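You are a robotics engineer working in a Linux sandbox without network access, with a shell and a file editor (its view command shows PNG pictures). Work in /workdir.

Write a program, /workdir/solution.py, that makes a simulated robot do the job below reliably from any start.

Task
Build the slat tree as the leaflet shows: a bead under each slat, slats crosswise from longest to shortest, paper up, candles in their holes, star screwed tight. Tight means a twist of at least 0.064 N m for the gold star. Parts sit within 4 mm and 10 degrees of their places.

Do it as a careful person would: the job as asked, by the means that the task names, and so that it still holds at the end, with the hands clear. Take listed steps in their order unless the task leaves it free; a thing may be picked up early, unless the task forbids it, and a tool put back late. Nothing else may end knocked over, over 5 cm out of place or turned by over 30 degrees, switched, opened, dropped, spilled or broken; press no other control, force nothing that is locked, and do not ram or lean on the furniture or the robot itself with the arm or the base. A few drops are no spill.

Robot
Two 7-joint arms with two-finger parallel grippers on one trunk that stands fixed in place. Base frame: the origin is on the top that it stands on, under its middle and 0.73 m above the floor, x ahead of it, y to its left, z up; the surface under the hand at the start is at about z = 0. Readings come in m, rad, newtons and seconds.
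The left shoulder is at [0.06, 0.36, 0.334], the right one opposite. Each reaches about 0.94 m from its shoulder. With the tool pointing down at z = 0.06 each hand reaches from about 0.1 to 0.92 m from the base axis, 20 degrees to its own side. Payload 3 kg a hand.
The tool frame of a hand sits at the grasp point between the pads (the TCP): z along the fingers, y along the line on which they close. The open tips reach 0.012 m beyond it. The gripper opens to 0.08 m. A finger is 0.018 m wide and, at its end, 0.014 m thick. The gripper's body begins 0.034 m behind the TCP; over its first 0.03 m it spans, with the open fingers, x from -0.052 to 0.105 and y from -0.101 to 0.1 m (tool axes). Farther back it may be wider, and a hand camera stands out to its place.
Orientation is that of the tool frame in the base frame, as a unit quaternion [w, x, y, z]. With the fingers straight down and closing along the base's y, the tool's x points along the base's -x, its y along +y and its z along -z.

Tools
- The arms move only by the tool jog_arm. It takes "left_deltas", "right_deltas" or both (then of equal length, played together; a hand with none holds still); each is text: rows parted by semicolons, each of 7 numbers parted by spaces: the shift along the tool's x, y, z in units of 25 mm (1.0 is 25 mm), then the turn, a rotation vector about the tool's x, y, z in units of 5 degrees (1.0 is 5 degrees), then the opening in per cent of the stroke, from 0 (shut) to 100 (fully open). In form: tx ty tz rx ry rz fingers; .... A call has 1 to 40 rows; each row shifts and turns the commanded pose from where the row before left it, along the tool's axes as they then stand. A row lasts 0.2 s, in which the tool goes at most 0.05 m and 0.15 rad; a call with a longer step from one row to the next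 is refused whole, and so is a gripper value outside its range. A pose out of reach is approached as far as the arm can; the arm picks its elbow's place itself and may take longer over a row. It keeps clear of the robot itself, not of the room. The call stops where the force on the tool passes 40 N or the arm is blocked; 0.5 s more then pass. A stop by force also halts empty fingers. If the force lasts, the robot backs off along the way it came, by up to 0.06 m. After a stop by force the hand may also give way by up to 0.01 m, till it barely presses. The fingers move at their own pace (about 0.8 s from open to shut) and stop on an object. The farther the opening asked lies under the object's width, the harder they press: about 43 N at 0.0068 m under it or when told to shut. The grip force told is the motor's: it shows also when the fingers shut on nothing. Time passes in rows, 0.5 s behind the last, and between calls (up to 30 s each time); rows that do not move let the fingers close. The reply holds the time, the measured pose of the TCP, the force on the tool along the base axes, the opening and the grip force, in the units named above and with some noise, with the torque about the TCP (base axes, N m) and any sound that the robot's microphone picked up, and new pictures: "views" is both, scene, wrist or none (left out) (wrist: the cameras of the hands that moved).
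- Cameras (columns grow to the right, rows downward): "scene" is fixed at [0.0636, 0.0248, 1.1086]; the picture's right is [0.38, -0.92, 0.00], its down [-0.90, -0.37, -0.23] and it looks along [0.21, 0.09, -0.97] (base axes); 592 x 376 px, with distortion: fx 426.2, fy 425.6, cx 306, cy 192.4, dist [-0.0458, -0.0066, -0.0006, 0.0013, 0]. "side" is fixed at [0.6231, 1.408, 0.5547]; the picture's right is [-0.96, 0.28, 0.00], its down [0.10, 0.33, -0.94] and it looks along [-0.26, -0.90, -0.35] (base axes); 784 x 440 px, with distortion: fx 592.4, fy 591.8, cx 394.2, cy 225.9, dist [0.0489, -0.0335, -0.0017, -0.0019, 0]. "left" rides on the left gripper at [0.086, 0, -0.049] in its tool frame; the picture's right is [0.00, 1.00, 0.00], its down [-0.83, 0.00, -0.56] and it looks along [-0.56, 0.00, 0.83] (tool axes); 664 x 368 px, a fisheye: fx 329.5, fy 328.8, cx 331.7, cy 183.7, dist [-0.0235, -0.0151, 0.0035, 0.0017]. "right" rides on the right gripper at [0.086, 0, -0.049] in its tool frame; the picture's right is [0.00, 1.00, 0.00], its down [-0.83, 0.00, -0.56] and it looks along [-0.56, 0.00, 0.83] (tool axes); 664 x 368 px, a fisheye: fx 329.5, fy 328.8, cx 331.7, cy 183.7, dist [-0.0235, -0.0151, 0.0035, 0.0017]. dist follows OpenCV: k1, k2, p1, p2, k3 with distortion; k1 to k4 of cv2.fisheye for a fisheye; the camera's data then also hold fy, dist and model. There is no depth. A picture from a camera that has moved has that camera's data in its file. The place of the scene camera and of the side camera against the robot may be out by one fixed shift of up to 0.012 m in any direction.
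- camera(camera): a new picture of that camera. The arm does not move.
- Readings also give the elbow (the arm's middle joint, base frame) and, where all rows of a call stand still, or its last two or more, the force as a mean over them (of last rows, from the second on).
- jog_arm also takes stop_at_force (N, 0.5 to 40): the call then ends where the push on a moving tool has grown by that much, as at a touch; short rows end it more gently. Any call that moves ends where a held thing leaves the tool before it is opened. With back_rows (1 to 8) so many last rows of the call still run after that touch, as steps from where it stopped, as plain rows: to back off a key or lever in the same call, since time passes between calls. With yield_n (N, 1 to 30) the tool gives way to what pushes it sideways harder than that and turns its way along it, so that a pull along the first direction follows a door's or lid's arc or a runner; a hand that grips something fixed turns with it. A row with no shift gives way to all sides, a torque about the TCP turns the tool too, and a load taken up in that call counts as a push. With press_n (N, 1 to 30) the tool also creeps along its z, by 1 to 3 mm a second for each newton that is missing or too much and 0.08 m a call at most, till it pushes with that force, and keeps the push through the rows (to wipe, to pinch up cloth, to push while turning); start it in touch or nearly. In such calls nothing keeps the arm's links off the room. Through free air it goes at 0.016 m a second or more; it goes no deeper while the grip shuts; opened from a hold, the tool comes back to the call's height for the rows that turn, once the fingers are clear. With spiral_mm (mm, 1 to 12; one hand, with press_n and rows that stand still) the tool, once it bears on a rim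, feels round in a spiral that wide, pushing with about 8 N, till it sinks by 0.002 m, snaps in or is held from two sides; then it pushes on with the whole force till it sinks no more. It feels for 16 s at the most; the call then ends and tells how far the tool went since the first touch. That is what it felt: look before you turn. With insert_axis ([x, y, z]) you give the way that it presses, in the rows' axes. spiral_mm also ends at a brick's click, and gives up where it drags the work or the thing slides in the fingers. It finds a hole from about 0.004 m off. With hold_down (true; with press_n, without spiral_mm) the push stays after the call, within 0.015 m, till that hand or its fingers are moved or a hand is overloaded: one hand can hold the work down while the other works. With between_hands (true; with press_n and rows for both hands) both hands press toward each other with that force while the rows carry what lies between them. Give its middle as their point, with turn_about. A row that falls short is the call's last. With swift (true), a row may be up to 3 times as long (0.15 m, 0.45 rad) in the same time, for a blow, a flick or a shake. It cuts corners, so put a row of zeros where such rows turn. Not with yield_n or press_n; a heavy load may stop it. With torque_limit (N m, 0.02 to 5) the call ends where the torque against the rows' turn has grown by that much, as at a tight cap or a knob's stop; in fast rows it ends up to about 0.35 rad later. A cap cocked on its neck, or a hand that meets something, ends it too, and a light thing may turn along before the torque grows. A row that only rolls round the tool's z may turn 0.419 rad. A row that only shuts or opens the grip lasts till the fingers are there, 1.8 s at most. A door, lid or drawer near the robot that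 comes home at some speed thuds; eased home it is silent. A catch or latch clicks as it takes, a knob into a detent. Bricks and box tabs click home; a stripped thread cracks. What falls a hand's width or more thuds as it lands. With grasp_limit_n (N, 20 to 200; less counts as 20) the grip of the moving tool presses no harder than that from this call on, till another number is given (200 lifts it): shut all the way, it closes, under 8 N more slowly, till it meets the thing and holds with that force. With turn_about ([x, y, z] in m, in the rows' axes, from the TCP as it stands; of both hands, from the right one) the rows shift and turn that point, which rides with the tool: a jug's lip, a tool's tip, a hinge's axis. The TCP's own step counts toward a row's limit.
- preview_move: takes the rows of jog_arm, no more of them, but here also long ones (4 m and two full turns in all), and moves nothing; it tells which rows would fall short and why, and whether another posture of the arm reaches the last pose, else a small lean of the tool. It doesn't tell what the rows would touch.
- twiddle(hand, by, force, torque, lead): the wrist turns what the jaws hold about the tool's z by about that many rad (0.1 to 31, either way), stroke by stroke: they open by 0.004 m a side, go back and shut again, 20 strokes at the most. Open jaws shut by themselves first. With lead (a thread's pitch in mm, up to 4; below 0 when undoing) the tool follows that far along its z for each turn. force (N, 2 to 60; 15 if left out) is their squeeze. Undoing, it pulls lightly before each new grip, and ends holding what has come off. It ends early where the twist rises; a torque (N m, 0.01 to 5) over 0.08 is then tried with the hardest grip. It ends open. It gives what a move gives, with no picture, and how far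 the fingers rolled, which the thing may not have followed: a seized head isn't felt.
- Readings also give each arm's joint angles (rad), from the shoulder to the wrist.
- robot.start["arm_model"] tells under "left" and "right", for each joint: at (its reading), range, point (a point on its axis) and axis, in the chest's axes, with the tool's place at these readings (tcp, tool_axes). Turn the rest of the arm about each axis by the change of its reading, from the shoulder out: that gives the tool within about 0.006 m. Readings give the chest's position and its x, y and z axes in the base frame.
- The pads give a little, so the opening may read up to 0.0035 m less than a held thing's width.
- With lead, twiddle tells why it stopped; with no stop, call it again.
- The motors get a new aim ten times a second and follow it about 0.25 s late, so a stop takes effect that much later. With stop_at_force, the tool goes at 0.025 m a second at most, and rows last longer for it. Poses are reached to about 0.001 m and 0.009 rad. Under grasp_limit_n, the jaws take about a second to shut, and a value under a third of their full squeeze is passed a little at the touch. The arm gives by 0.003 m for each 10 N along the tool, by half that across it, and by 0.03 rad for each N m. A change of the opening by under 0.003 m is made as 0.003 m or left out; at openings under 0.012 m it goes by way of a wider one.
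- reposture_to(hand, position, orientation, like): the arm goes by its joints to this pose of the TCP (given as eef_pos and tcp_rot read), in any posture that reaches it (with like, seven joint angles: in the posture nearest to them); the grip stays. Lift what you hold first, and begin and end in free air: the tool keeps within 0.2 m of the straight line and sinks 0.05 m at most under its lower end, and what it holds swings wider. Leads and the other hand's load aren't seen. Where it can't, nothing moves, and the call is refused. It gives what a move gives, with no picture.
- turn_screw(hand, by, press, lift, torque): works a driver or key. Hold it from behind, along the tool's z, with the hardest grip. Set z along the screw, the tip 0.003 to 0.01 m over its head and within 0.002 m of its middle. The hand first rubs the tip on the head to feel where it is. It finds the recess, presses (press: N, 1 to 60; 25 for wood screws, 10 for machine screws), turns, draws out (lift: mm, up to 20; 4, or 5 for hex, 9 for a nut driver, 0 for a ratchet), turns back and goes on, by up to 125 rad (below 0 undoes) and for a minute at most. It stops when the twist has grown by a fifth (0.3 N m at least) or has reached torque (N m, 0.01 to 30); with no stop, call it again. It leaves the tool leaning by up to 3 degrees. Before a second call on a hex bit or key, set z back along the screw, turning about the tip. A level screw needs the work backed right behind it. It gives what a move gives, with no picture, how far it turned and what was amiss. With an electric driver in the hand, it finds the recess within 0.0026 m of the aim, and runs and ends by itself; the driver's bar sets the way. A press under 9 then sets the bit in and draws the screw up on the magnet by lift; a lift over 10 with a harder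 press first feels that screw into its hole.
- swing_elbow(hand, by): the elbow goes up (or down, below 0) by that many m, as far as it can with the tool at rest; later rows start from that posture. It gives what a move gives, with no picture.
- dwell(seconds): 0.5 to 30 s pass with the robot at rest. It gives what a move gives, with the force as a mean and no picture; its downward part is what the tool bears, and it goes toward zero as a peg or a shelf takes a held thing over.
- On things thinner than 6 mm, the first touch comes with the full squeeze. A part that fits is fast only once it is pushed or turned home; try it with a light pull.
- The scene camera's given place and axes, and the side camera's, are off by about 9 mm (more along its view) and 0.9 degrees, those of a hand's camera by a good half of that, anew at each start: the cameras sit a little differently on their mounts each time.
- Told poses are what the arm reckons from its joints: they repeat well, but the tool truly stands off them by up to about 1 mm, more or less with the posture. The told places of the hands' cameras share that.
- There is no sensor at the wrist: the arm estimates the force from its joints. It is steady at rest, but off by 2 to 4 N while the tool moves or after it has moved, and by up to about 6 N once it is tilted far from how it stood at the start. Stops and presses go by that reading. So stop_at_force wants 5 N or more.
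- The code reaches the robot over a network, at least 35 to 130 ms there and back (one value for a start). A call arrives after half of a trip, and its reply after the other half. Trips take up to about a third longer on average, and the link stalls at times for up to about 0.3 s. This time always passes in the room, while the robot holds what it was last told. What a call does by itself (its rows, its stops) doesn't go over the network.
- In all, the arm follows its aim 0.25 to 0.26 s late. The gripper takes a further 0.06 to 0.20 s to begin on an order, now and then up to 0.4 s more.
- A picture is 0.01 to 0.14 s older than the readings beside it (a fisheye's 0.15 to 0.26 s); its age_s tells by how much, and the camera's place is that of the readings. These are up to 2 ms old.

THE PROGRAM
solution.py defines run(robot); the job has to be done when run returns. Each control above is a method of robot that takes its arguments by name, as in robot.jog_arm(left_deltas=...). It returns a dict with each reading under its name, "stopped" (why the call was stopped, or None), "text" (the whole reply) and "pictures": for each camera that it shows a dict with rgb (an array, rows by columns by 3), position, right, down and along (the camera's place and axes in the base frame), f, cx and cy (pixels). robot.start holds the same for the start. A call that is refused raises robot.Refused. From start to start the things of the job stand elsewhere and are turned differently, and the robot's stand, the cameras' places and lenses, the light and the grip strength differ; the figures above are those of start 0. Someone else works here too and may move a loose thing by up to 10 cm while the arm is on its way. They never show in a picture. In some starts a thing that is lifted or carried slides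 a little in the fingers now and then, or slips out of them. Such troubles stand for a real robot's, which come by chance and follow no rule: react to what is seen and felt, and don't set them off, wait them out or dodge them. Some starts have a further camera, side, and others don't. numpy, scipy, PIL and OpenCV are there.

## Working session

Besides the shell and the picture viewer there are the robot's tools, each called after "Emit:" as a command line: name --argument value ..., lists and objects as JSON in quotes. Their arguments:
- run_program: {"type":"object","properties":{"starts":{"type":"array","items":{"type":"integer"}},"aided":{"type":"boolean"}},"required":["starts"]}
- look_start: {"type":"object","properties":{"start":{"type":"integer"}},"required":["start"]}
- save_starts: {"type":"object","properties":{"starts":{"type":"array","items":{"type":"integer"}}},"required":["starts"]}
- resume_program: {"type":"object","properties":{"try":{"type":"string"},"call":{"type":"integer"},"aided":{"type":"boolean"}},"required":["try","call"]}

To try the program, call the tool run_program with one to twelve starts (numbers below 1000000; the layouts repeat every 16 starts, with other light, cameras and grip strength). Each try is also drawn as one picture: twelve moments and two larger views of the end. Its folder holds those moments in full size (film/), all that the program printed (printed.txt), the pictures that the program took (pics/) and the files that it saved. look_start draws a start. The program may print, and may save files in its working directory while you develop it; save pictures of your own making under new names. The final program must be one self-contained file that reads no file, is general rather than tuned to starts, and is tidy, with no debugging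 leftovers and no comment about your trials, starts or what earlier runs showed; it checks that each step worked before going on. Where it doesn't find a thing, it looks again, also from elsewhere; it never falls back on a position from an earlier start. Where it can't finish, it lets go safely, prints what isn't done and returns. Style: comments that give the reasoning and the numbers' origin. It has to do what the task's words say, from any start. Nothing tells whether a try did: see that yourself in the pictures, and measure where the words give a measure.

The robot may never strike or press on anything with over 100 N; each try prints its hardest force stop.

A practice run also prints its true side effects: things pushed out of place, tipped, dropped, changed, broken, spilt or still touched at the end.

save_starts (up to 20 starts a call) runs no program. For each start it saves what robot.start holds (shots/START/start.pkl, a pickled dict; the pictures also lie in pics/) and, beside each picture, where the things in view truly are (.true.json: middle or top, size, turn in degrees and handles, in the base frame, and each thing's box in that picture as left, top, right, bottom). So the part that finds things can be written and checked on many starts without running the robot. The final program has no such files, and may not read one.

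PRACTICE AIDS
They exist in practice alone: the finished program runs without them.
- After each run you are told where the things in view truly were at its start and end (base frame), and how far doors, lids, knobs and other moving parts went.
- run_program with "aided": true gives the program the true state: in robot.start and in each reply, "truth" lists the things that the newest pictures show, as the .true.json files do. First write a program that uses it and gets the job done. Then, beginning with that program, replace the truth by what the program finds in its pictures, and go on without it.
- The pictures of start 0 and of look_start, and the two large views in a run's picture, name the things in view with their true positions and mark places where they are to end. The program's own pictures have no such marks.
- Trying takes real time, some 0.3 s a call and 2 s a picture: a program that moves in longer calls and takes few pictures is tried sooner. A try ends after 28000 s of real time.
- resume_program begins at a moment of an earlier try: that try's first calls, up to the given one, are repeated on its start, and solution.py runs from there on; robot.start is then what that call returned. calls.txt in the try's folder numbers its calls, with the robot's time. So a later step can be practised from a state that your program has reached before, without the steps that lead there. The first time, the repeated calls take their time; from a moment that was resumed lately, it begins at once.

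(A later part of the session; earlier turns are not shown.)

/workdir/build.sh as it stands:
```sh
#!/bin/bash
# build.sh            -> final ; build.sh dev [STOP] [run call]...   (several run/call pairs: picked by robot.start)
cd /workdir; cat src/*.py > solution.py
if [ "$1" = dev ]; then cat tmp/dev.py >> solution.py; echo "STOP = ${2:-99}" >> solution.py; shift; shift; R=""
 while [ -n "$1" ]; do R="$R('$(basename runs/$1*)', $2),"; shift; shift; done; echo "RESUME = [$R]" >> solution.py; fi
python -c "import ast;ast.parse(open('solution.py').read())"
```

```bash
cd /workdir && cat src/80_job.py
```

```text
# ---------------------------------------------------------------------------------------------
# The job
# ---------------------------------------------------------------------------------------------

STROKE = (-70, 110)  # the wrist's roll at both ends of a half turn; its range of 164 degrees leaves a quarter turn before it
LIFT = 0.013  # gets the tree 5 mm off the board: some 5 mm only undo a push, and the arm gives 3 mm under the tree's 9 N


class Job(Fetcher):
    def __init__(self, scene):
        super().__init__(scene)
        self.tight, self.troubles = False, 0
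        self.pressed = set()  # the holes whose candle was seen to be all the way in
        self.home = None  # how the foot was turned at first

    def open_holes(self):
        return [hole for hole in self.scene.holes() if hole not in self.pressed or hole not in self.scene.lit]

    def askew(self):
        """Degrees by which the tree has been turned anticlockwise since the start. Half a turn doesn't show."""
        return wrap(self.scene.tree_heading() - self.home, 180)

    def undone(self):
        scene, parts, empty = self.scene, 12 - len(self.scene.stack), len(self.open_holes())
        return [text for text, left in ((f"{parts} beads and slats aren't on the rod", parts),
                                        (f"{empty} candles aren't in their holes", empty),
                                        ("the star isn't screwed tight", not (self.tight and scene.star_is_on()))) if left]

    def step(self):
        """The next thing in the leaflet's order."""
        scene = self.scene
        if self.home is None:
            self.home = heading(scene.foot.pose)
        if len(scene.stack) < 12:
            self.make_room()
            self.thread()
        elif self.open_holes():
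            self.add_candle()
        elif abs(self.askew()) > 20 and not scene.star_is_on():
            self.swivel(self.askew())
        else:
            self.add_star()

    def watch(self, hand, target):
        """A picture from the other hand, across this hand's line of sight, along which one camera judges depth poorly."""
        watcher, sight = hand.other, heading(hand.pose)
        around = moved(hand.pose, grown(SWEEP, 0.005))
        for yaw in sorted((sight + 90, sight - 90), key=lambda yaw: abs(wrap(yaw + 90 * watcher.side))):
            view = watcher.look_at(target, 0.26, yaw, -30, around)
            if view:
                return [view]
        return []

    def sight(self, hand, watched=False):
        """Measures the held thing and the tree in the same pictures, so that the arms' own errors drop out."""
        scene, thing, views = self.scene, hand.load, [hand.look()]
        if not scene.find_held(hand, views):
            self.lay_aside(hand)
            raise Trouble(f"the {thing.name} has shifted in the fingers")
        scene.fit_tree(views)
        for view in self.watch(hand, carry(scene.foot.pose, (0, 0, Foot.stud))) if watched else ():
            view.camera = Camera(view.camera.correction.copy(), view.camera.tint)
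            scene.fit_tree([*views, view], [([thing], pinched(hand))], [(view.camera, leeway(2, 2, 0.2, 0.2))])
            hand.grip = inv(hand.pose) @ thing.pose
        return views

    # ----- turning the tree on its loose foot -----

    def hover(self):
        """Brings the better hand over the rod, above the star's top, with the fingers wide enough to pass round the star."""
        ways = [(hand, hand.over(self.scene.foot.place + 0.195 * UP, 0.1)) for hand in self.scene.hands if not hand.load]
        hand, over = min(ways, key=lambda way: way[1].cost if way[1] else np.inf)
        if over is None:
            raise Trouble("no hand gets over the tree")
        hand.other.park()
        hand.set_fingers(0.074)
        hand.go(over.posture)
        return hand

    def grip_top(self, hand, thing):
        """The star or the top slat, by the handle that needs the smaller turn of the wrist."""
        upright = pose(thing.place) @ turn("z", heading(thing.pose))
        grasp = min(thing.handles, key=lambda grasp: apart(upright @ grasp.tool, hand.pose)[1])
        tool = upright @ grasp.tool
        hand.move(pose(hand.pose[:3, 3], tool[:3, :3]), tool)
        if not hand.take(thing, grasp):
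            raise Trouble(f"the fingers missed the {thing.name}")

    def swivel(self, by):
        """Clockwise, by the top slat on the square rod."""
        scene, hand = self.scene, self.hover()
        hand.spin(-by / 2 - hand.roll, scene.foot.place)
        scene.fit_tree([hand.look()])
        try:
            self.grip_top(hand, scene.slats[-1])
            hand.spin(by, scene.foot.place, rate=4)
            scene.turn_tree(by)
        finally:
            hand.let_go(0.06)
        scene.place_tree([scene.foot.pose @ turn("z", play) for play in (0, 6, -6)], [hand.look()])

    def present(self, slat, socket):
        """Turns the tree if a column or the other arm makes the hole hard to get at. An easy candle costs about 5."""
        scene, candles = self.scene, self.scene.spare(self.scene.candles)
        hand = candles and scene.holder(candles[0])

        def effort(by):
            scene.turn_tree(by)
            errand = self.candle_errand(slat, socket)
            way = self.put(hand, hand.load, hand.grasp, errand) if hand else self.best_way(candles[0], errand)
            scene.turn_tree(-by)
            return (way.cost if way else 100) + (2 + abs(by) / 45 if by else 0)

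        if candles and (not hand or hand.load.serves(hand.grasp.tool)) and effort(0) > 11:
            by = min((0, 30, -30, 60, -60, 90, -90), key=effort)
            if by:
                self.swivel(by)

    # ----- beads and slats -----

    def make_room(self):
        """Before a slat goes on: lays aside what the slats would bar the hands from, by the time its turn comes."""
        scene, level = self.scene, len(self.scene.stack)
        if level % 2 == 0 or any(hand.load for hand in scene.hands):
            return
        for thing in scene.spare([*scene.beads, *scene.slats[level // 2 + 1:], scene.star]):
            if norm(thing.place - scene.foot.place) < 0.25:
                tree = scene.coming(thing)
                lifted = np.array([shift(z=z) @ thing.pose for z in np.arange(0, 0.08, 0.01)])
                if solid_gaps(lifted, thing.solid, tree).min() < 0 or not self.best_way(thing, solid=scene.obstacles([thing]) + tree):
                    self.lay_aside(self.pick_up(thing))

    def thread(self):
        """The rod's top meets the palm, so a part is let go some 3 cm down the rod, and slides the rest."""
        scene, level = self.scene, len(self.scene.stack)
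        above = shift(z=max(BOARD + 0.18 - scene.seat(level)[2, 3], 0.003))
        hand = self.fetch(scene.next_parts(), Errand(above @ scene.seat(level), 0.05))
        part, aside = hand.load, hand.roomiest([shift(y=0.045), shift(y=-0.045)])  # a held slat would hide the rod
        for attempt in range(3):
            hand.move(hand.pose @ aside)
            self.sight(hand, watched=attempt + self.troubles > 0)
            goal = above @ part.nearest(scene.seat(level)) @ inv(hand.grip)
            high = shift(z=0.05) @ goal
            hand.move(high)
            hand.move(goal, step=0.003, stop_at_force=6)
            if scene.on_rod(part, Foot.shoulder + 0.004):  # its underside is past the rod's end, even if it rubs
                break
            hand.move(high)
        else:
            raise hand.failed(hand.q, f"the {part.name} doesn't go onto the rod")
        hand.release()
        hand.move(high, high @ aside)
        part.pose = part.nearest(scene.seat(level))
        view = hand.look()
        scene.fit_tree([view])
        part.pose = part.nearest(scene.seat(level))
        if scene.confirm(part, [view], SEATED):
            scene.take_stock()
        if len(scene.stack) == level:
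            part.pose = None
            raise Trouble(f"the {part.name} didn't slide down to its place")

    # ----- candles -----

    def candle_errand(self, slat, socket):
        return Errand(shift(z=-slat.give) @ slat.pose @ pose(socket), slat.give + 0.028, [slat])

    def sight_candle(self, hand):
        """One camera judges the candle's distance and slant to 3 mm and 4 degrees. The rack told them better, unless it has slid."""
        taken = hand.grip
        self.sight(hand)
        distance, degrees = apart(taken, hand.grip)
        if distance < 0.007 and degrees < 12:
            hand.grip = taken
            hand.follow()

    def upright(self, hand, foot):
        """The tool pose that stands the held candle on this point."""
        return pose(foot) @ turn("z", heading(hand.load.pose)) @ inv(hand.grip)

    def tipped(self, slat, socket, view):
        """The pose of the slat while a candle presses on its end."""
        level = slat.pose
        seeds = [level @ turn("y", np.sign(socket[0]) * tilt) for tilt in (2.5, 0, 5, 7.5)]
        seen = self.scene.choose(slat, seeds, [view], leeway(1, 0.5, (1, 2), 1, level), bar=-0.2)
        found, slat.pose = slat.pose, level
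        if not seen:
            raise Trouble(f"the {slat.name} isn't to be seen under the candle")
        return found

    def feel_candle(self, hand, slat, socket):
        """Stands the candle beside its hole. Its foot is then where the line of sight meets the paper, to about 0.4 mm."""
        scene, candle = self.scene, hand.load
        mouth, across = carry(slat.pose, socket) + HOLE * UP, hand.pose[:3, 1]
        beside = self.upright(hand, mouth + 0.007 * across * np.sign(across @ (mouth - slat.place)))
        hand.move(shift(z=0.006) @ beside)
        for depth in (0.004, 0.008):
            hand.move(shift(z=-depth) @ beside, step=0.004)
            view = hand.look()
            top = self.tipped(slat, socket, view) @ shift(z=0.006)
            if angle(top[:3, 2], UP) > 1:
                eye, foot = carry(inv(top), [view.pose[:3, 3], candle.place])
                candle.pose = pose(carry(top, foot + (eye - foot) * foot[2] / (foot[2] - eye[2])), candle.pose[:3, :3])
                fit([([candle], leeway(2, 0.05, 3, 0.1, top))], [view], [part for part in scene.known() if part is not slat], reach=8)
                hand.grip = pose(carry(inv(hand.pose), candle.place), hand.grip[:3, :3])
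                slat.pose = shift(*top[:2, 3], slat.place[2]) @ turn("z", heading(top))
                break
        hand.move(shift(z=0.006) @ beside, step=0.006)

    def press_candle(self, hand, slat, socket, seated):
        """Pushes past the tool pose `seated`, and comes back to it. Tells how high the candle stands, by the slat's tilt.

        At 7 mm or more it has missed the hole. If it is only part way in, twisting helps it down.
        """
        for more, yaws in ((0, ()), (0.002, (5, -5) * 3), (0.003, (5, -5) * 3)):
            deep = shift(z=-slat.give - more) @ seated
            pivot = pose(carry(deep @ hand.grip, (0, 0, 0)))
            twists = [pivot @ turn("z", yaw) @ inv(pivot) @ deep for yaw in yaws]
            if hand.move(deep, deep, *twists, deep, seated, step=0.002, stop_at_force=12):
                hand.move(seated)
            high = hand.load.place[2] - carry(self.tipped(slat, socket, hand.look()), socket)[2]
            if not 0.002 < high < 0.007:
                break
        return high

    def insert_candle(self, hand, slat, socket):
        """A hole takes the candle from 1.4 mm off."""
        for _ in range(4):
            self.sight_candle(hand)
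            self.feel_candle(hand, slat, socket)
            seated = self.upright(hand, carry(slat.pose, socket))
            hand.move(shift(z=HOLE + 0.005) @ seated)
            high = self.press_candle(hand, slat, socket, seated)
            if high < 0.004:
                return high
            hand.move(shift(z=0.028) @ seated, step=0.005)
        raise hand.failed(hand.q, "the candle doesn't go into its hole")

    def add_candle(self):
        scene = self.scene
        slat, socket = hole = self.open_holes()[0]
        self.pressed.discard(hole)
        if hole in scene.lit:
            hand, _ = self.seize(scene.lit[hole], self.candle_errand(slat, socket))
            high = self.press_candle(hand, slat, socket, shift(z=carry(slat.pose, socket)[2] - hand.load.place[2]) @ hand.pose)
        else:
            self.present(slat, socket)
            hand = self.fetch(scene.candles, self.candle_errand(slat, socket))
            high = self.insert_candle(hand, slat, socket)
        candle = scene.lit[hole] = hand.load
        hand.let_go(0.03)
        views = [hand.look()]
        scene.fit_tree(views)
        candle.pose = shift(z=high) @ candle.pose
        seen = scene.confirm(candle, views, leeway(0.3, 3, 1, 1))
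        if candle.place[2] < carry(slat.pose, socket)[2] + 0.0028:
            self.pressed.add(hole)
        if not seen or hole not in self.pressed:
            raise Trouble("the candle doesn't sit in its hole")

    # ----- the star -----

    def star_height(self):
        return (inv(self.scene.foot.pose) @ self.scene.star.pose)[2, 3]

    def tree_hangs(self, hand):
        """A light pull on the star: if the thread has caught, the tree comes up with it."""
        scene, parts = self.scene, self.scene.tree()
        scene.fit_tree([hand.look()])
        before, low = scene.foot.place[2], hand.pose
        hand.move(shift(z=LIFT) @ low, stop_at_force=25)
        lifted = hand.pose[2, 3] - low[2, 3]
        for part in parts:
            part.pose = shift(z=lifted / 2) @ part.pose
        fit([(parts, leeway(0.3, 5, 0.1, 0.3))], [hand.look()], scene.known(), reach=10)
        hangs = scene.foot.place[2] - before > lifted / 2
        scene.arrange()
        hand.move(shift(z=-0.002 if hangs else 0.012) @ low, step=0.004)
        return hangs

    def set_star_on(self):
        """The bore takes the stud from 1 mm off. If the pictures' aim keeps missing, it is tried all round that."""
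        scene, star = self.scene, self.scene.star
        hand = self.fetch([star], Errand(scene.foot.pose @ shift(z=Foot.stud + 0.002), 0.03))
        for attempt in range(8):
            off = carry(turn("z", 120 * attempt + 60 * (attempt > 4)), (0.001 * (attempt > 1), 0, 0))

            def aim(height):
                return pose(carry(scene.foot.pose, (0, 0, Foot.stud + height)) + off) @ turn("z", heading(star.pose)) @ inv(hand.grip)

            hand.spin(STROKE[0] - hand.roll, star.place)
            hand.move(aim(0.012))
            self.sight(hand, watched=True)
            hand.other.park()
            hand.move(aim(0.008), aim(0.003), step=0.005)
            hand.move(aim(-0.005), step=0.001, stop_at_force=5)
            try:
                between_pads = carry(hand.pose, hand.grip[:3, 3] * [1, 0, 1])  # surer than the pictures
                hand.spin(STROKE[1] - hand.roll, between_pads, rate=6, press_n=5)
                if self.tree_hangs(hand):
                    return hand
            except Trouble:
                hand.let_go(0.05)  # the star may have caught, and would take the tree along
                raise
        hand.move(aim(0.03))
        raise hand.failed(hand.q, "the star's thread doesn't catch")

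    def find_star(self, views):
        """The star and the tree under it, in the same pictures."""
        scene, star = self.scene, self.scene.star
        star.pose = pose(carry(scene.foot.pose, (0, 0, self.star_height()))) @ turn("z", heading(star.pose))
        scene.fit_tree(views, [([star], leeway(0.3, 2, 0.5, 5))])
        if match([star], views, scene.known()).share < star.sure - 0.1:
            raise Trouble("the star isn't on the stud")

    def tighten(self, hand, by):
        """A short turn; tells whether the tree came along, as it does once the star is on its seat, a hard stop.

        Pressed with 10 N, the loose foot slips on the board at 0.25 to 0.5 N m: four times what "tight" asks
        for or more, and no harm to the thread. The wrist's own torque reading wanders by 0.1 N m.
        """
        scene, before = self.scene, self.askew()
        hand.spin(by, scene.star.place, rate=4, press_n=10)
        scene.place_tree([scene.foot.pose @ turn("z", -along) for along in np.arange(0, by + 1, 7.5)], [hand.look()])
        return wrap(before - self.askew(), 180) > 8

    def turn_home(self, hand):
        """One stroke in short turns; tells whether the star is tight.

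        The tree is then turned back just off the board, and 15 degrees too far: so the last turn tightens, too.
        """
        scene = self.scene
        while hand.roll < STROKE[1] - 10:
            if self.tighten(hand, 30):
                low, back = hand.pose, max(self.askew(), -50) - 15
                hand.move(shift(z=LIFT) @ low, stop_at_force=25)
                hand.spin(back, scene.star.place, rate=4)
                scene.turn_tree(back)
                hand.move(shift(z=low[2, 3] - 0.002 - hand.pose[2, 3]) @ hand.pose, step=0.004)
                scene.place_tree([scene.foot.pose], [hand.look()])
                if self.tighten(hand, 15):
                    return True
        return False

    def add_star(self):
        """Half turns, since the plate is the same after one; the pitch is 1 mm, and the last 2 mm to the rod's shoulder go slowly."""
        scene, star = self.scene, self.scene.star
        self.tight = False
        hand = self.hover() if scene.star_is_on() else self.set_star_on()
        try:
            for _ in range(24):
                hand.let_go(0.005, spare=0.064)  # wide enough to pass round the star's points
                views = [hand.look()]
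                hand.spin(STROKE[0] - hand.roll, scene.foot.place)
                self.find_star([*views, hand.look()])
                if self.tight:
                    return
                self.grip_top(hand, star)
                if self.star_height() > Foot.shoulder + 0.002:
                    hand.spin(STROKE[1] - hand.roll, star.place, press_n=6)
                else:
                    self.tight = self.turn_home(hand)
            raise Trouble("the star doesn't come to its seat")
        finally:
            hand.let_go(0.05)


def run(robot):
    scene = Scene(robot)
    job, unsure = Job(scene), True
    while (unsure or job.undone()) and job.troubles < 6:
        try:
            if unsure:
                scene.survey()
                unsure = False
            else:
                job.step()
                job.troubles, unsure = 0, not job.undone()  # the finished tree gets a last look from all sides
        except (Trouble, robot.Refused) as trouble:
            print(f"Looking again: {trouble}")
            job.troubles, unsure = job.troubles + 1, True
    for hand in scene.hands:
        with contextlib.suppress(Trouble, robot.Refused):
            if hand.load:
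                job.lay_aside(hand)
            hand.park()
    print("Not done: " + "; ".join(job.undone()) if job.undone() else "The tree is built.")
```

```bash
cd /workdir && cat tmp/dev.py tmp/ed.py tmp/lg.sh tmp/v.py
```

```text
# ===== dev wrapper =====
import pickle, time, traceback, os
np.set_printoptions(precision=1, suppress=True, linewidth=220)
D = dict(n=0, pend=[], t0=time.time(), truth=None, ck={})
def log(*a): print(*a, file=open('log.txt', 'a'))
def dump_state(sc, job=None):
    E = [sc.leaflet] + sc.everything; ix = lambda t: next(i for i, e in enumerate(E) if e is t)
    return dict(poses=[None if t.pose is None else t.pose.copy() for t in E], stack=[ix(t) for t in sc.stack], lit=[(ix(s), x, ix(c)) for (s, x), c in sc.lit.items()],
                cal=sc.calibrated, readings={k: v for k, v in sc.readings.items() if k not in ('pictures', 'text')},
                hands=[(h.opening, ix(h.load) if h.load else None, h.grip, h.width, h.camera.correction.copy(), h.camera.tint.copy()) for h in sc.hands],
                job={k: v for k, v in vars(job).items() if k not in ('scene', 'pressed')} if job else {})
def load_state(sc, st):
    E = [sc.leaflet] + sc.everything
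    for t, p in zip(E, st['poses']): t.pose = None if p is None else p.copy()
    sc.stack = [E[i] for i in st['stack']]; sc.lit = {(E[s], x): E[c] for s, x, c in st['lit']}; sc.calibrated = st['cal']; sc.readings = st['readings']
    for h, (o, l, g, w, c, t) in zip(sc.hands, st['hands']):
        h.opening, h.load, h.grip, h.width = o, None if l is None else E[l], g, w; h.camera.correction[:] = c; h.camera.tint[:] = t
def flush():
    for rec, view in D['pend']:
        rec.update(after=dump_state(D['sc']), correction=view.camera.correction.copy(), blockers=view.blockers)
        pickle.dump(rec, open('v%04d.pkl' % rec['n'], 'wb'))
    D['pend'] = []
class Proxy:
    def __init__(s, r): s.r = r; s.start = r.start; s.Refused = r.Refused
    def __getattr__(s, m):
        def f(**k):
            flush(); D['n'] += 1
            try: r = getattr(s.r, m)(**k)
            except s.r.Refused as e: log('   #%d %s REFUSED %s' % (D['n'], m, str(e)[:150])); raise
            if m == 'camera': D['truth'] = r.get('truth'); log('   #%d camera %s' % (D['n'], k['camera']))
            elif m not in ('dwell', 'preview_move'):
                h = k.get('hand') or ('left' if 'left_deltas' in k else 'right')
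                log('   #%d %s %s t=%.0f' % (D['n'], m[:4], h[0], r['clock']), np.array(r[h + '_eef_pos']) * 1000, 'F', np.array(r[h + '_force']), 'Tz %.2f' % r[h + '_wrist_torque'][2], 'gap %.1f' % (r[h + '_finger_gap'] * 1000),
                    *['%s=%s' % (a[:5], b) for a, b in k.items() if a in ('stop_at_force', 'press_n', 'torque_limit')], ('STOP ' + r['stopped'][:110]) if r['stopped'] else '', r.get('heard') or '')
            return r
        return f
def err(t):
    if not D['truth'] or t.pose is None: return ''
    key = t.name.split()[-1]; c = carry(t.pose, (0, 0, .0245 if key == 'candle' else 0))
    L = [x for x in D['truth'] if key in x['name'] and (key != 'slat' or abs(x['size'][0] - t.length) < .005)]
    if not L: return ''
    x = min(L, key=lambda x: norm(c - x['centre']))
    return 'ERR %s tilt %.0f/%s' % ((c - x['centre']) * 1000, angle(t.pose[:3, 2], UP), x['tilt']) + (' yaw %.1f' % wrap(heading(t.pose) - x['yaw'], 180) if key == 'slat' else '')
def wrapm(cls, name, after=None, before=None):
    g = getattr(cls, name)
    def f(s, *a, **k):
        if before: before(s, *a, **k)
        t = time.time(); r = g(s, *a, **k)
        if after: after(s, r, time.time() - t, *a, **k)
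        return r
    setattr(cls, name, f)
_match = match
def match(*a, **k):
    r = _match(*a, **k); D['m'] = D.get('m', []) + [r]; return r
def shares(): m, D['m'] = D.get('m', []), []; return ' '.join('%.2f/%.2f' % x[:2] for x in m[:8]) + ('..%d' % len(m) if len(m) > 8 else '')
def told(s, r, dt, thing, *a, **k): log('     fit', thing.name, r, shares(), '' if thing.pose is None else '%s h%.1f' % (thing.place * 1000, heading(thing.pose)), err(thing))
wrapm(Scene, 'choose', told, lambda *a, **k: shares()); wrapm(Scene, 'confirm', told, lambda *a, **k: shares())
def viewed(h, view, dt, p):
    q = {k: v for k, v in p.items() if k != 'rgb'}
    D['pend'].append((dict(n=D['n'], hand=h.name, pic=q, png=cv2.imencode('.png', p['rgb'][:, :, ::-1])[1], before=dump_state(h.scene), truth=D['truth']), view))
wrapm(Hand, 'view', viewed)
wrapm(Fetcher, 'best_way', lambda s, r, dt, thing, *a, **k: log('     way', thing.name, '%.1fs' % dt, r and '%s cost %.1f grasp %.1f lean %.0f yaw %.0f' % (r.hand.name, r.cost, r.grasp.cost, angle(-r.pick.tool[:3, 2], UP), heading(r.pick.tool @ turn('z', 180)))))
wrapm(Job, 'swivel', before=lambda s, by: log('  == swivel', by))
for _n in ('lay_aside', 'hand_over', 'unblock'): wrapm(Fetcher, _n, before=lambda s, *a, _n=_n, **k: log('  ==', _n))
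wrapm(Scene, 'survey', lambda s, r, dt: log('  surveyed %.0fs missing' % dt, [t.name for t in s.missing()], len(s.stack), len(s.lit)))
def stepped(job):
    D['ck'][D['n']] = dump_state(job.scene, job); pickle.dump(D['ck'], open('ck.pkl', 'wb'))
    log('STEP', len(job.scene.stack), len(job.scene.lit), 'call', D['n'], 't=%.0f' % job.scene.readings['clock'], 'real %.0f cpu %.0f' % (time.time() - D['t0'], time.process_time()))
    if len(job.scene.stack) + len(job.scene.lit) >= STOP: raise SystemExit
wrapm(Job, 'step', before=stepped)
def treed(s, r, dt, views, *a, **k):
    h = next((h for h in s.hands if h.load), None); x = ''
    if h: x = 'held-rod(tool) %s grip %s' % (h.pose[:3, :3].T @ ((h.load.place - carry(s.foot.pose, (0, 0, .2))) * [1000, 1000, 0]), (inv(h.pose) @ h.load.pose)[:3, 3] * 1000)
    if s.star_is_on(): x += ' star %s' % ((inv(s.foot.pose) @ s.star.pose)[:3, 3] * 1000) + ' h%.0f' % heading(s.star.pose)
    log('     tree', len(views), shares(), s.foot.place * 1000, 'h%.1f tilt %.2f' % (heading(s.foot.pose), angle(s.foot.pose[:3, 2], UP)), x)
wrapm(Scene, 'fit_tree', treed, lambda *a, **k: shares())
wrapm(Hand, 'move', lambda h, r, dt, *g, **k: g and log('       off', (h.pose[:3, 3] - g[-1][:3, 3]) * 1000, '%.1f' % apart(h.pose, g[-1])[1], 'roll %.0f' % h.roll))
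def camlog(s, *a, **k): log('     cams', *[np.r_[h.camera.correction[:3, 3] * 1000, np.degrees(rotvec(h.camera.correction)) * 10] for h in s.hands], s.foot.place * 1000)
wrapm(Scene, 'calibrate_closely', camlog, camlog)
wrapm(Job, 'press_candle', lambda s, r, dt, *a: log('     pressed %.1f' % (r * 1000)))
_ji = Job.__init__
def _jinit(s, sc):
    _ji(s, sc)
    if RESUME:
        s.pressed = set(sc.lit); s.home = D['job'].get('home'); s.home = heading(s.home) if np.ndim(s.home) else s.home; s.tight = D['job'].get('tight', False)
Job.__init__ = _jinit
_ti = Trouble.__init__
Trouble.__init__ = lambda s, m: (log('  TROUBLE', m), _ti(s, m))[1]
_si = Scene.__init__
def _sinit(s, robot):
    _si(s, robot); D['sc'] = s
    if RESUME:
        def miss(r):
            if 'left_eef_pos' in robot.start: return abs(pickle.load(open('/workdir/runs/%s/ck.pkl' % r[0], 'rb'))[r[1]]['readings']['clock'] - robot.start['clock'])
            try: return norm(np.array(pickle.load(open('/workdir/runs/%s/v%04d.pkl' % r, 'rb'))['pic']['position']) - list(robot.start['pictures'].values())[0]['position'])
            except OSError: return 9
        r = min(RESUME, key=miss); log('RESUME', r, miss(r))
        st = pickle.load(open('/workdir/runs/%s/ck.pkl' % r[0], 'rb'))[r[1]]; load_state(s, st); D['n'] = r[1]; D['job'] = st['job']
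        def skip(*a): del s.survey
        s.survey = skip
Scene.__init__ = _sinit
_run = run
def run(robot):
    if 'arm_model' not in robot.start: robot.start.update({k: v for k, v in pickle.load(open('/workdir/shots/0/start.pkl', 'rb')).items() if k != 'pictures'})
    try: _run(Proxy(robot))
    except SystemExit: pass
    except Exception: log(traceback.format_exc()); print('CRASH', traceback.format_exc()[-600:])
    flush(); log('END real %.0f cpu %.0f calls %d' % (time.time() - D['t0'], time.process_time(), D['n']))
wrapm(Scene, 'place_tree', lambda s, r, dt, *a: log('     placed', shares(), s.foot.place * 1000, 'h%.1f' % s.tree_heading(), 'true', ['%.0f' % wrap(t['yaw'], 90) for t in D['truth'] or [] if 'slat' in t['name']][:2]), lambda *a: shares())
def felt0(s, hand, slat, socket): D['g'] = hand.grip; D['sl'] = carry(slat.pose, socket)
def felt(s, r, dt, hand, slat, socket):
    R = turn('z', heading(hand.pose))[:3, :3]
    log('     felt foot', (hand.pose[:3, :3] @ (hand.grip - D['g'])[:3, 3]) @ R * 1000, 'hole', (carry(slat.pose, socket) - D['sl']) @ R * 1000)
wrapm(Job, 'feel_candle', felt, felt0)
def sub(f,a,b):
    import glob
    f=glob.glob('/workdir/src/%s*'%f)[0] if len(f)==2 else f
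    s=open(f).read(); assert s.count(a)==1,(f,s.count(a),a); open(f,'w').write(s.replace(a,b))
def between(f,a,z,b):
    import glob
    f=glob.glob('/workdir/src/%s*'%f)[0] if len(f)==2 else f
    s=open(f).read(); assert s.count(a)==1,(f,s.count(a),a); i=s.index(a); j=s.index(z,i+1) if z else len(s); open(f,'w').write(s[:i]+b+s[j:])
#!/bin/bash
# lg.sh run from to : compact log between call numbers
awk -v a=$2 -v b=$3 '/^   #/{n=substr($1,2)+0} n>=a && n<=b' /workdir/runs/$1/log.txt | grep -v -e "  off" -e " camera " | sed -E 's/ +/ /g; s/\[ /[/g; s/ \]/]/g; s/ t=[0-9]+//; s/held-rod\(tool\) \[[^]]*\] //' | cut -c1-${4:-150}
import glob,pickle,json,time,sys
exec(''.join(open(f).read() for f in sorted(glob.glob('/workdir/src/*.py'))))
np.set_printoptions(precision=2,suppress=True,linewidth=200)
class FakeRobot:
    class Refused(Exception): pass
    def __init__(s,layout=0): s.start=pickle.load(open('/workdir/shots/%d/start.pkl'%layout,'rb'))
_p=FakeRobot().start
MOUNT=inv(pose(_p['left_eef_pos'],Rotation.from_quat(np.roll(_p['left_tcp_rot'],-1)).as_matrix()))@pose(_p['pictures']['left']['position'],Rotation.from_matrix(np.array([_p['pictures']['left'][k] for k in('right','down','along')]).T).as_matrix())
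def loadview(sc,f,gap=.08):
    d=pickle.load(open(f,'rb')); (k,p),=d['pictures'].items(); h=sc.hands[k=='right']
    C=pose(p['position'],Rotation.from_matrix(np.array([p['right'],p['down'],p['along']]).T).as_matrix())
    T=C@inv(MOUNT); r={}
    for hh,TT,q in ((h,T,h.arm.postures(T[None])[0][0,0]),(h.other,h.other.arm.tools(h.other.rest[None])[0],h.other.rest)):
        r.update({hh.name+'_eef_pos':TT[:3,3],hh.name+'_tcp_rot':np.roll(Rotation.from_matrix(TT[:3,:3]).as_quat(),1),hh.name+'_finger_gap':gap,hh.name+'_joint angles':q})
    sc.readings=r; v=h.view(p); v.rgb=p['rgb']; v.d=d; v.name=f.split('/')[-1][:-4]; v.hand=h; return v
def draw(view,things,others=(),z=2,crop=None):
    im=cv2.resize(view.rgb[:,:,::-1],None,fx=z,fy=z,interpolation=cv2.INTER_CUBIC); P=[]
    for t in things:
        m=marks(t,view,others); o=edges(m,view,4); ok=np.abs(o)<1.2+.0005*norm(m.slopes,axis=1); P+=list(m.pixels)
        for p,g in zip(m.pixels,ok): cv2.circle(im,tuple(((p+.5)*z*16-8).astype(int)),16,(255,255,0) if g else (255,0,255),-1,cv2.LINE_AA,4)
    if crop:
        c=(np.min(P,0)+np.max(P,0))/2*z if P else np.array([300,200])*z; im=cv2.getRectSubPix(im,crop,tuple(map(float,c)))
    cv2.putText(im,view.name,(5,15),0,.5,(0,255,255)); return im
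def sheet(ims,cols,out='/workdir/tmp/a.png'):
    while len(ims)%cols: ims.append(0*ims[0])
    cv2.imwrite(out,np.vstack([np.hstack(ims[i:i+cols]) for i in range(0,len(ims),cols)]))
def truth(layout):
    seen={}
    for f in glob.glob(f'/workdir/shots/{layout}/pics/*.true.json'):
        for t in json.load(open(f))['things']: seen[(t['name'],tuple(t.get('centre',t.get('top',[]))))]=t
    return list(seen.values())
NAMES={'longest':0,'extra long':1,'long':2,'medium':3,'short':4,'shortest':5}
def truethings(layout):
    B,S,C=[],[],[]
    for t in truth(layout):
        c=np.array(t['centre']); n=t['name']
        if 'bead' in n: x=Bead(pose(c)); B.append(x)
        elif 'slat' in n: x=Slat(t['size'][0],pose(c)@turn('z',t['yaw'])); S.append(x)
        elif 'candle' in n: x=Candle(pose(c-[0,0,.0245])); C.append(x)
        x.true=t
    return B,sorted(S,key=lambda s:-s.length),sorted(C,key=lambda s:-s.place[1])
def survey(s):
    sc=Scene(FakeRobot(s%16)); return sc,{n:loadview(sc,f'/workdir/runs/026_start{s}/{n}.pkl') for n in 'L0 R0 L1 L2 L3 L4 R1 R2 R3 R4'.split()}
def cams(sc): return ' '.join(str(np.r_[h.camera.correction[:3,3]*1000,np.degrees(rotvec(h.camera.correction))]) for h in sc.hands)
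def residuals(t,views,others,reach=4):
    R=[]
    for v in views:
        m=marks(t,v,others); o=edges(m,v,reach); P=carry(inv(t.pose),m.points); n=unit(m.slopes)@t.pose[:3,:3]
        R.append(np.c_[P*1000,n,o,o/norm(m.slopes,axis=1)*1000,m.weights.sum(1)>1])
    return np.concatenate(R)
def rep(name,R,**sel):
    print(name,*['| %s n%d f%.2f %.2fpx %.2fmm sd%.2f'%(k,m.sum(),np.isfinite(R[m,6]).mean(),np.nanmedian(R[m,6]),np.nanmedian(R[m,7]),1.48*np.nanmedian(np.abs(R[m,6]-np.nanmedian(R[m,6])))) for k,m in sel.items() if m.sum()>3])
def close(f,gap=.044):
    sc=Scene(FakeRobot(0)); w=pickle.load(open('/workdir/tmp/W.pkl','rb'))[0]
    for h,c in zip(sc.hands,w['cal']): h.camera.correction[:]=c
    v=loadview(sc,f'/workdir/runs/{f[:3]}_start0/{f[4:]}.pkl',gap); T=[]
    for n,p in v.d.get('things',[]):
        T.append(Slat(int(n.split()[0])/1000,p) if 'slat' in n else dict(bead=Bead,foot=Foot,rack=Rack,candle=Candle,star=Star)[n](p))
    return v,T
def rect(v,T,xs,ys,z,res=.0001):
    x,y=np.meshgrid(np.arange(*xs,res),np.arange(*ys,res)); return np.uint8(np.clip(v.read(v.project(carry(T,np.dstack([x,y,0*x+z]))))*150,0,255))[:,:,::-1].copy()
def tune(build,x0,cases,rounds=6,reach=4):
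    """cases: (thing, leeway, views, others). joint GN on dims (mm) + poses"""
    x=np.array(x0,float); base=[c[0].pose.copy() for c in cases]
    for it in range(rounds):
        rows=[];miss=[];n=len(x)+6*len(cases); prior=np.zeros(n); pr=np.zeros(n); pr[:len(x)]=1/1.5**2; prior[:len(x)]=x-x0
        for i,(t,lw,views,oth) in enumerate(cases):
            sl=slice(len(x)+6*i,len(x)+6*i+6); pr[sl]=1/np.diag(lw)**2; prior[sl]=np.r_[t.place-base[i][:3,3],rotvec(t.pose@inv(base[i]))]
            for v in views:
                t.outlines=build(*x/1000); m=marks(t,v,oth); o=edges(m,v,reach if it>1 else 2*reach); g=np.isfinite(o)
                if g.sum()<3: continue
                J=np.zeros((len(o),n)); J[:,sl]=np.c_[m.slopes,np.cross(m.points-t.place,m.slopes)]
                for k in range(len(x)):
                    y=x.copy(); y[k]+=.02; t.outlines=build(*y/1000); m2=marks(t,v,oth)
                    if not len(m2.pixels): continue
                    j=norm(m.pixels[:,None]-m2.pixels,axis=2).argmin(1); d=((m2.pixels[j]-m.pixels)*m.normals).sum(1); J[:,k]=np.where(norm(m2.pixels[j]-m.pixels,axis=1)<.4,d/.02,0)
                rows.append(J[g]); miss.append(o[g])
        J=np.concatenate(rows); r=np.concatenate(miss); step=np.zeros(n)
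        for s in (4,2,1,1):
            Wt=J.T/(1+((r-J@step)/s)**2)**2; H=Wt@J+np.diag(pr); step=np.linalg.solve(H,Wt@r-pr*prior)
        x+=step[:len(x)]
        for i,(t,*_) in enumerate(cases): P=pose(t.place); t.pose=P@twist(step[len(x)+6*i:][:6])@inv(P)@t.pose; t.outlines=build(*x/1000)
    print(x,'+-',np.sqrt(np.diag(inv(H))[:len(x)]),'mad %.2f'%np.median(abs(r))); 
    for c,b in zip(cases,base): print('   ',c[2][0].name,(c[0].place-b[:3,3])*1000,'%.1f'%apart(c[0].pose,b)[1],'%.2f'%match([c[0]],c[2],c[3]).share)
    return x
_dev=open('/workdir/tmp/dev.py').read(); exec(_dev[_dev.index('def dump_state'):_dev.index('def flush')])
def rec(run,n,when='after',sc=None):
    """recorded view -> scene, view"""
    d=pickle.load(open(glob.glob('/workdir/runs/%s*/v%04d.pkl'%(run,n))[0],'rb')); own=sc is None; sc=sc or Scene(FakeRobot(0))
    if own: load_state(sc,d[when])
    p=dict(d['pic'],rgb=cv2.imdecode(d['png'],1)[:,:,::-1].copy()); h=sc.hands[d['hand']=='right']
    v=View(p,h.camera,d['blockers']); v.rgb=p['rgb']; v.name='%s/%d'%(run,n); v.hand=h; v.d=d; v.truth=d['truth']; return sc,v
def recs(run): return sorted(int(f[-8:-4]) for f in glob.glob('/workdir/runs/%s*/v*.pkl'%run))
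def tru(v,t):
    key=t.name.split()[-1]; c=carry(t.pose,(0,0,.0245 if key=='candle' else 0))
    L=[x for x in v.truth if key in x['name'] and (key!='slat' or abs(x['size'][0]-t.length)<.005)]
    x=min(L,key=lambda x:norm(c-x['centre'])); return c-x['centre'],x
def ckpt(run,n):
    sc=Scene(FakeRobot(0)); load_state(sc,pickle.load(open(glob.glob('/workdir/runs/%s*/ck.pkl'%run)[0],'rb'))[n]); return sc
```

```bash
cd /workdir && ./build.sh dev 18 041_start48 366 041_start49 405 041_start52 315 041_start53 368 041_start54 389 041_start55 377 041_start56 451 041_start58 331 && tail -3 solution.py && ls runs | tail -15
```

```text
wrapm(Job, 'feel_candle', felt, felt0)
STOP = 18
RESUME = [('041_start48', 366),('041_start49', 405),('041_start52', 315),('041_start53', 368),('041_start54', 389),('041_start55', 377),('041_start56', 451),('041_start58', 331),]
038_start16
039_start16
040_start16
041_start48
041_start49
041_start50
041_start52
041_start53
041_start54
041_start55
041_start56
041_start57
041_start58
041_start59
041_start67
```

Emit:
resume_program --try "041_start52" --call 315 --aided true

```text
start 52: the program ran to its end; ended at 843 s after 157 calls; force stops 0; side effects: none; picture: runs/042_start52/film.png
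truly, at the start (base frame, m): red spacer bead middle [0.19, 0.102, 0.017], turned -157.0 degrees; longest tree slat middle [0.315, 0.491, 0.015], turned -76.0 degrees; red spacer bead middle [0.484, 0.104, 0.017], turned -84.0 degrees; extra long tree slat middle [0.244, 0.495, 0.015], turned -90.0 degrees; red spacer bead middle [0.466, -0.137, 0.017], turned 57.0 degrees; long tree slat middle [0.45, 0.512, 0.015], turned -104.0 degrees; red spacer bead middle [0.204, -0.154, 0.017], turned 170.0 degrees; medium tree slat middle [0.172, 0.445, 0.012], turned 96.0 degrees; red spacer bead middle [0.178, -0.054, 0.014], turned 48.0 degrees; short tree slat middle [0.491, -0.036, 0.015], turned 81.0 degrees; red spacer bead middle [0.366, -0.171, 0.017], turned -70.0 degrees; shortest tree slat middle [0.546, 0.531, 0.015], turned -48.0 degrees; wooden peg candle middle [0.404, 0.07, 0.034], turned -90.0 degrees; wooden peg candle middle [0.404, 0.028, 0.034], turned -90.0 degrees; wooden peg candle middle [0.404, -0.014, 0.034], turned -90.0 degrees; wooden peg candle middle [0.404, -0.056, 0.034], turned -90.0 degrees
truly, at the end (base frame, m): red spacer bead middle [0.359, 0.23, 0.079], turned 143.0 degrees; longest tree slat middle [0.359, 0.23, 0.066], turned 90.0 degrees; red spacer bead middle [0.359, 0.23, 0.052], turned -88.0 degrees; extra long tree slat middle [0.359, 0.23, 0.093], turned 180.0 degrees; red spacer bead middle [0.359, 0.23, 0.133], turned 42.0 degrees; long tree slat middle [0.359, 0.23, 0.119], turned -89.0 degrees; red spacer bead middle [0.359, 0.23, 0.187], turned -174.0 degrees; medium tree slat middle [0.359, 0.23, 0.146], turned 0.0 degrees; red spacer bead middle [0.359, 0.23, 0.106], turned 46.0 degrees; short tree slat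 middle [0.359, 0.23, 0.173], turned 90.0 degrees; red spacer bead middle [0.359, 0.23, 0.16], turned -99.0 degrees; shortest tree slat middle [0.359, 0.23, 0.2], turned 0.0 degrees; wooden peg candle middle [0.359, 0.334, 0.087], turned 50.0 degrees; wooden peg candle middle [0.36, 0.128, 0.087], turned -59.0 degrees; wooden peg candle middle [0.273, 0.231, 0.115], turned 37.0 degrees; wooden peg candle middle [0.446, 0.23, 0.113], turned 130.0 degrees
```

```bash
cd /workdir && ls runs | tail -3 && grep -E "felt|pressed|STEP|TROUBLE|STOP|END|swivel" runs/042_start52/log.txt | cut -c1-160
```

```text
041_start59
041_start67
042_start52
STEP 12 0 call 315 t=580 real 605 cpu 1
     felt foot [-1.   0.  -0.5] hole [-0.1  0.2  0.1]
     pressed -0.4
STEP 12 1 call 341 t=622 real 714 cpu 7
     felt foot [-0.2  1.2  0.1] hole [ 0.6  0.3 -0.2]
     pressed 0.9
STEP 12 2 call 367 t=660 real 826 cpu 10
     felt foot [-3.1 -0.6  0.6] hole [-0.7 -0.2 -0.3]
     pressed 1.3
STEP 12 3 call 392 t=712 real 944 cpu 25
     felt foot [-1.2  0.6 -0.3] hole [-0.1 -0.  -1.1]
     pressed 0.1
STEP 12 4 call 420 t=759 real 1055 cpu 29
     felt foot [-3.4  0.7 -0.2] hole [-0.4 -0.  -0.2]
     pressed 1.5
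STEP 12 5 call 445 t=800 real 1155 cpu 32
     felt foot [-1.7  0.1 -0.2] hole [-0.2 -0.1 -0.8]
     pressed 0.8
STEP 12 6 call 472 t=843 real 1260 cpu 36
END real 1260 cpu 36 calls 472
```

```bash
cd /workdir && cat tmp/layouts.py tmp/kin.py tmp/kinx.py tmp/kall.sh tmp/why.py
```

```text
exec(open('/workdir/tmp/v.py').read())
import os
def layout(l):
    """scene after the first survey"""
    s={3:51,8:136,9:153,10:170,11:187,12:204,13:221,14:238,15:255}.get(l); run='030_start%d'%s if s else {0:'028_start0',1:'028_start17'}.get(l)
    sc=Scene(FakeRobot(l))
    if run:
        ck=pickle.load(open('/workdir/runs/%s/ck.pkl'%run,'rb')); load_state(sc,ck[min(ck)])
    else:
        for t,p in zip([sc.leaflet]+sc.everything,pickle.load(open('/workdir/tmp/S%d.pkl'%(17*l),'rb'))): t.pose=p
    sc.readings=dict(sc.readings)
    for h in sc.hands: place(h,h.rest)
    return sc
def place(h,q):
    T=h.arm.tools(q[None])[0]; h.scene.readings.update({h.name+'_eef_pos':T[:3,3],h.name+'_tcp_rot':np.roll(Rotation.from_matrix(T[:3,:3]).as_quat(),1),h.name+'_joint angles':q})
def topview(sc,name='',extra=()):
    im=np.full((330,520,3),255,np.uint8); L=inv(sc.leaflet.pose); px=lambda P:np.int32(np.c_[260-500*P[:,1],110-500*P[:,0]]*16)
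    C=np.array(list(itertools.product((-1,1),repeat=3)))
    for solid,col in [(sc.ground()[:1],(200,200,200)),(POLE+sc.hands[0].arm.stand+sc.hands[1].arm.stand,(90,90,90))]+[(t.body(),tuple(int(130*c) for c in COLOURS[t.colour][::-1]) if t.colour!='white' else (200,100,0)) for t in sc.known()]+list(extra):
        for T,h in solid: cv2.polylines(im,[cv2.convexHull(px(carry(L@T,C*h)))],True,col,1,cv2.LINE_AA,4)
    cv2.putText(im,name,(5,20),0,.6,(0,0,0)); return im
# kinematic dry run of the job with perfect vision:  kin.py [-v] layouts...
exec(open('/workdir/tmp/layouts.py').read())
import types,traceback
VERB='-v' in sys.argv; OUT=[]
def say(*a):
    OUT.append(' '.join(map(str,a)))
    if VERB: print(*a,flush=True)
class Kin:
    class Refused(Exception): pass
    def __init__(s,sc): s.w=max(h.width*bool(h.load) for h in sc.hands)-.001; s.sc=sc; s.t=0; s.start=sc.robot.start; s.last=None
    def check(s,h,q,what):
        sc=s.sc; T=h.arm.tools(q); skip=[t for t in sc.known() if solid_gaps(T,fingers(0),t.body()).min()<.002 or t is s.last]
        solid=sc.obstacles(skip)+moved(h.other.pose,PALM)
        g=[solid_gaps(T,PALM,sc.obstacles()+sc.ground()+h.arm.stand+moved(h.other.pose,PALM)).min(),h.arm_gaps(q,fingers(h.gap),solid,h.other.q).min()+.01,solid_gaps(T,fingers(h.gap),solid).min()]
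        if h.load: g.append(solid_gaps(T,moved(h.grip,h.load.solid),sc.obstacles([sc.foot,sc.rack]+sc.stack*(not isinstance(h.load,(Slat,Bead))))).min()+.002)
        if min(g)<0: say('   HIT',what,h.name,np.array(g)*1000,T[-1,:3,3])
    def reposture_to(s,hand,position,orientation,like):
        h=s.sc.hands[hand=='right']; q=np.array(like); s.t+=.8+1.4*np.abs(q-h.q).max(); place(h,q); return s.ret()
    def jog_arm(s,views=None,**k):
        for h in s.sc.hands:
            rows=k.get(h.name+'_deltas')
            if not rows: continue
            rows=np.array([r.split() for r in rows.split(';')],float); T=h.pose; q=h.q[None]; Q=[]
            if len(rows)>40: say('   ROWS',len(rows))
            for r in rows:
                if norm(r[3:6])*np.radians(5)>(.419 if norm(r[[0,1,2,3,4]])<1e-4 else .15) or norm(r[:3])>2: say('   LONGROW',r); break
            for r in rows:
                T=T@twist(np.r_[r[:3]*.025,np.radians(r[3:6]*5)]); q,ok=h.arm.solve(q,T[None],rounds=6); Q.append(q[0])
            if not ok[0]: say('   SHORT',h.name,'%.0fmm'%(1000*apart(h.arm.tools(q)[0],T)[0]),sys._getframe(3).f_code.co_name,T[:3,3])
            s.check(h,np.array(Q),'jog'); place(h,q[0]); s.t+=.55+.2*len(rows); s.sc.readings[h.name+'_finger_gap']=max(rows[-1,6]*.0008,s.w if h.load or s.taking else 0)
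        return s.ret()
    def dwell(s,seconds): s.t+=seconds+.3; return s.ret()
    def ret(s): s.sc.readings['stopped']=None; return s.sc.readings
Kin.w=0; Kin.taking=False
def wrapm(cls,name,f):
    g=getattr(cls,name); setattr(cls,name,lambda s,*a,**k:f(g,s,*a,**k))
def take(g,h,thing,grasp):
    r=h.scene.robot; r.w=grasp.width-.001; r.taking=True; r.last=thing; x=g(h,thing,grasp); r.taking=False
    say('  take',thing.name,h.name[0],'lean %.0f'%angle(-h.pose[:3,2],UP),'cost %.1f'%grasp.cost); return x
wrapm(Hand,'take',take)
Hand.look=lambda h:(h.scene.call('dwell',seconds=1),types.SimpleNamespace(blockers=[],camera=h.camera))[1]
Scene.choose=lambda s,t,seeds,*a,**k:True; Scene.find_again=lambda *a:None; Scene.find_held=lambda *a:True; Scene.confirm=lambda *a,**k:True
Scene.fit_tree=lambda s,*a,**k:s.arrange()
def fit(*a,**k): pass
def noted(name):
    def f(g,s,*a,**k):
        t=time.time(); say('  ==',name,*[getattr(x,'load',x).name for x in a if isinstance(x,(Hand,Thing))]); return g(s,*a,**k)
    return f
for n in ('hand_over','drag'): wrapm(Fetcher,n,noted(n))
def lay(g,s,h,*a,**k):
    t=h.load; g(s,h,*a,**k); low=min(carry(t.pose,o.points)[:,2].min() for o in t.outlines); t.pose=shift(z=BOARD-low)@t.pose; say('  == laid',t.name,(t.place-s.scene.leaflet.place)*1000)
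wrapm(Fetcher,'lay_aside',lay)
def watch(g,s,*a,**k):
    r=g(s,*a,**k)
    if not r: say('   NOWATCH')
    return r
wrapm(Job,'watch',watch)
if '-w' in sys.argv: wrapm(Job,'sight',lambda g,s,h,watched=False:g(s,h,not isinstance(h.load,Candle)))
if os.path.exists('/workdir/tmp/kinx.py'): exec(open('/workdir/tmp/kinx.py').read())
def dry(l,sc=None):
    del OUT[:]; sc=sc or layout(l); sc.robot=Kin(sc); job=Job(sc); t0=time.process_time()
    try:
        while job.undone():
            say('STEP',len(sc.stack),len(sc.lit),'cpu %.0f'%(time.process_time()-t0)); job.step()
        for h in sc.hands: h.park()
    except Trouble as e: say('  TROUBLE at',len(sc.stack),len(sc.lit),e); pickle.dump(dump_state(sc),open('/workdir/tmp/stuck%d.pkl'%l,'wb'))
    except Exception: say('  CRASH',traceback.format_exc()[-700:])
    print(l,'t=%.0f cpu=%.0f'%(sc.robot.t,time.process_time()-t0),'|'.join(' '.join(x.split()) for x in OUT if not x.startswith('STEP') and not (x.startswith('  take') and float(x.split()[-1])<4)),flush=True)
def stuck(l):
    sc=Scene(FakeRobot(l)); load_state(sc,pickle.load(open('/workdir/tmp/stuck%d.pkl'%l,'rb'))); return sc
if __name__=='__main__' and sys.argv[0].endswith('kin.py'):
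    for l in [int(a) for a in sys.argv[1:] if a[0]!='-']: dry(l)
Job.tree_hangs=lambda s,h:True
Scene.find_foot=lambda *a:None
def find_star(s,views):
    s.scene.star.pose=pose(carry(s.scene.foot.pose,(0,0,s.star_height()-.003)))@turn('z',heading(s.scene.star.pose))
Job.find_star=find_star
def turn_home(s,h): h.spin(25,s.scene.star.place,rate=2,press_n=1); return True
Job.turn_home=turn_home
wrapm(Job,'swivel',lambda g,s,by:(say('  == swivel %.0f at %d'%(by,len(s.scene.lit))),g(s,by))[1])
#!/bin/bash
cd /workdir; export OMP_NUM_THREADS=1 OPENBLAS_NUM_THREADS=1
o=""; L=""; for a in "$@"; do case $a in -*) o="$o $a";; *) L="$L $a";; esac; done
echo ${L:-$(seq 0 15)} | tr ' ' '\n' | xargs -P2 -n1 python tmp/kin.py $o | sort -n
# why.py run call thing-index-name : which constraint stops a pick
exec(open('/workdir/tmp/v.py').read())
def why(sc,thing,grasps=None):
    solid=sc.obstacles([thing]); G=grasps or list(thing.grasps()); tools=np.array([thing.pose@g.tool for g in G]); front=fingers(G[0].width+SPARE)
    print(thing.name,thing.place*1000,'h%.0f'%heading(thing.pose),'foot',sc.foot.place*1000,'leaflet',sc.leaflet.place*1000)
    names={t.name+str(i):t.body() for i,t in enumerate(sc.known()) if t is not thing}; names['room']=moved(sc.leaflet.pose,Leaflet.room)+POLE; names['stand']=grown(sc.stands(),.013)
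    gr=solid_gaps(tools,front,sc.ground(),far=.002)>.0005
    for h in sc.hands:
        hg=np.where(gr,h.hand_gaps(tools,front,solid),-1); o=np.argsort(-hg)
        if h.name=='left':
            for i in o[:2]:
                w=min(names,key=lambda n:solid_gaps(tools[i:i+1],PALM+front,names[n])[0]); print('  hand gap %.1f'%(hg[i]*1000),w,'lean %.0f'%angle(-tools[i,:3,2],UP))
        ok=o[hg[o]>-.004][:150]
        if not len(ok): continue
        q,good=h.arm.postures(tools[ok],(0,.7,-.7,1.4,-1.4)); idx=np.repeat(ok,5)[good.ravel()]; q=q[good]
        if not len(q): print('  ',h.name,'no IK'); continue
        ag=h.arm_gaps(q,front,solid,h.other.rest); j=np.argsort(-np.minimum(ag,hg[idx]))[:2]
        for k in j:
            b=h.arm.balls(q[k:k+1]); w=min(names,key=lambda n:ball_gaps(b[:,6:],h.arm.radii[6:],names[n])[0] if n!='stand' else 1)
            print('  ',h.name,'hand %.1f arm %.1f'%(hg[idx[k]]*1000,ag[k]*1000),w,'%.1f'%(ball_gaps(b[:,6:],h.arm.radii[6:],names[w])[0]*1000),'lean %.0f'%angle(-tools[idx[k],:3,2],UP),q[k])
if __name__=='__main__':
  for a in sys.argv[1:]:
    run,n,name=a.split('/'); sc=ckpt(run.replace('.','_start'),int(n))
    why(sc,sc.spare([t for t in sc.everything if t.name.startswith(name)])[0])
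```

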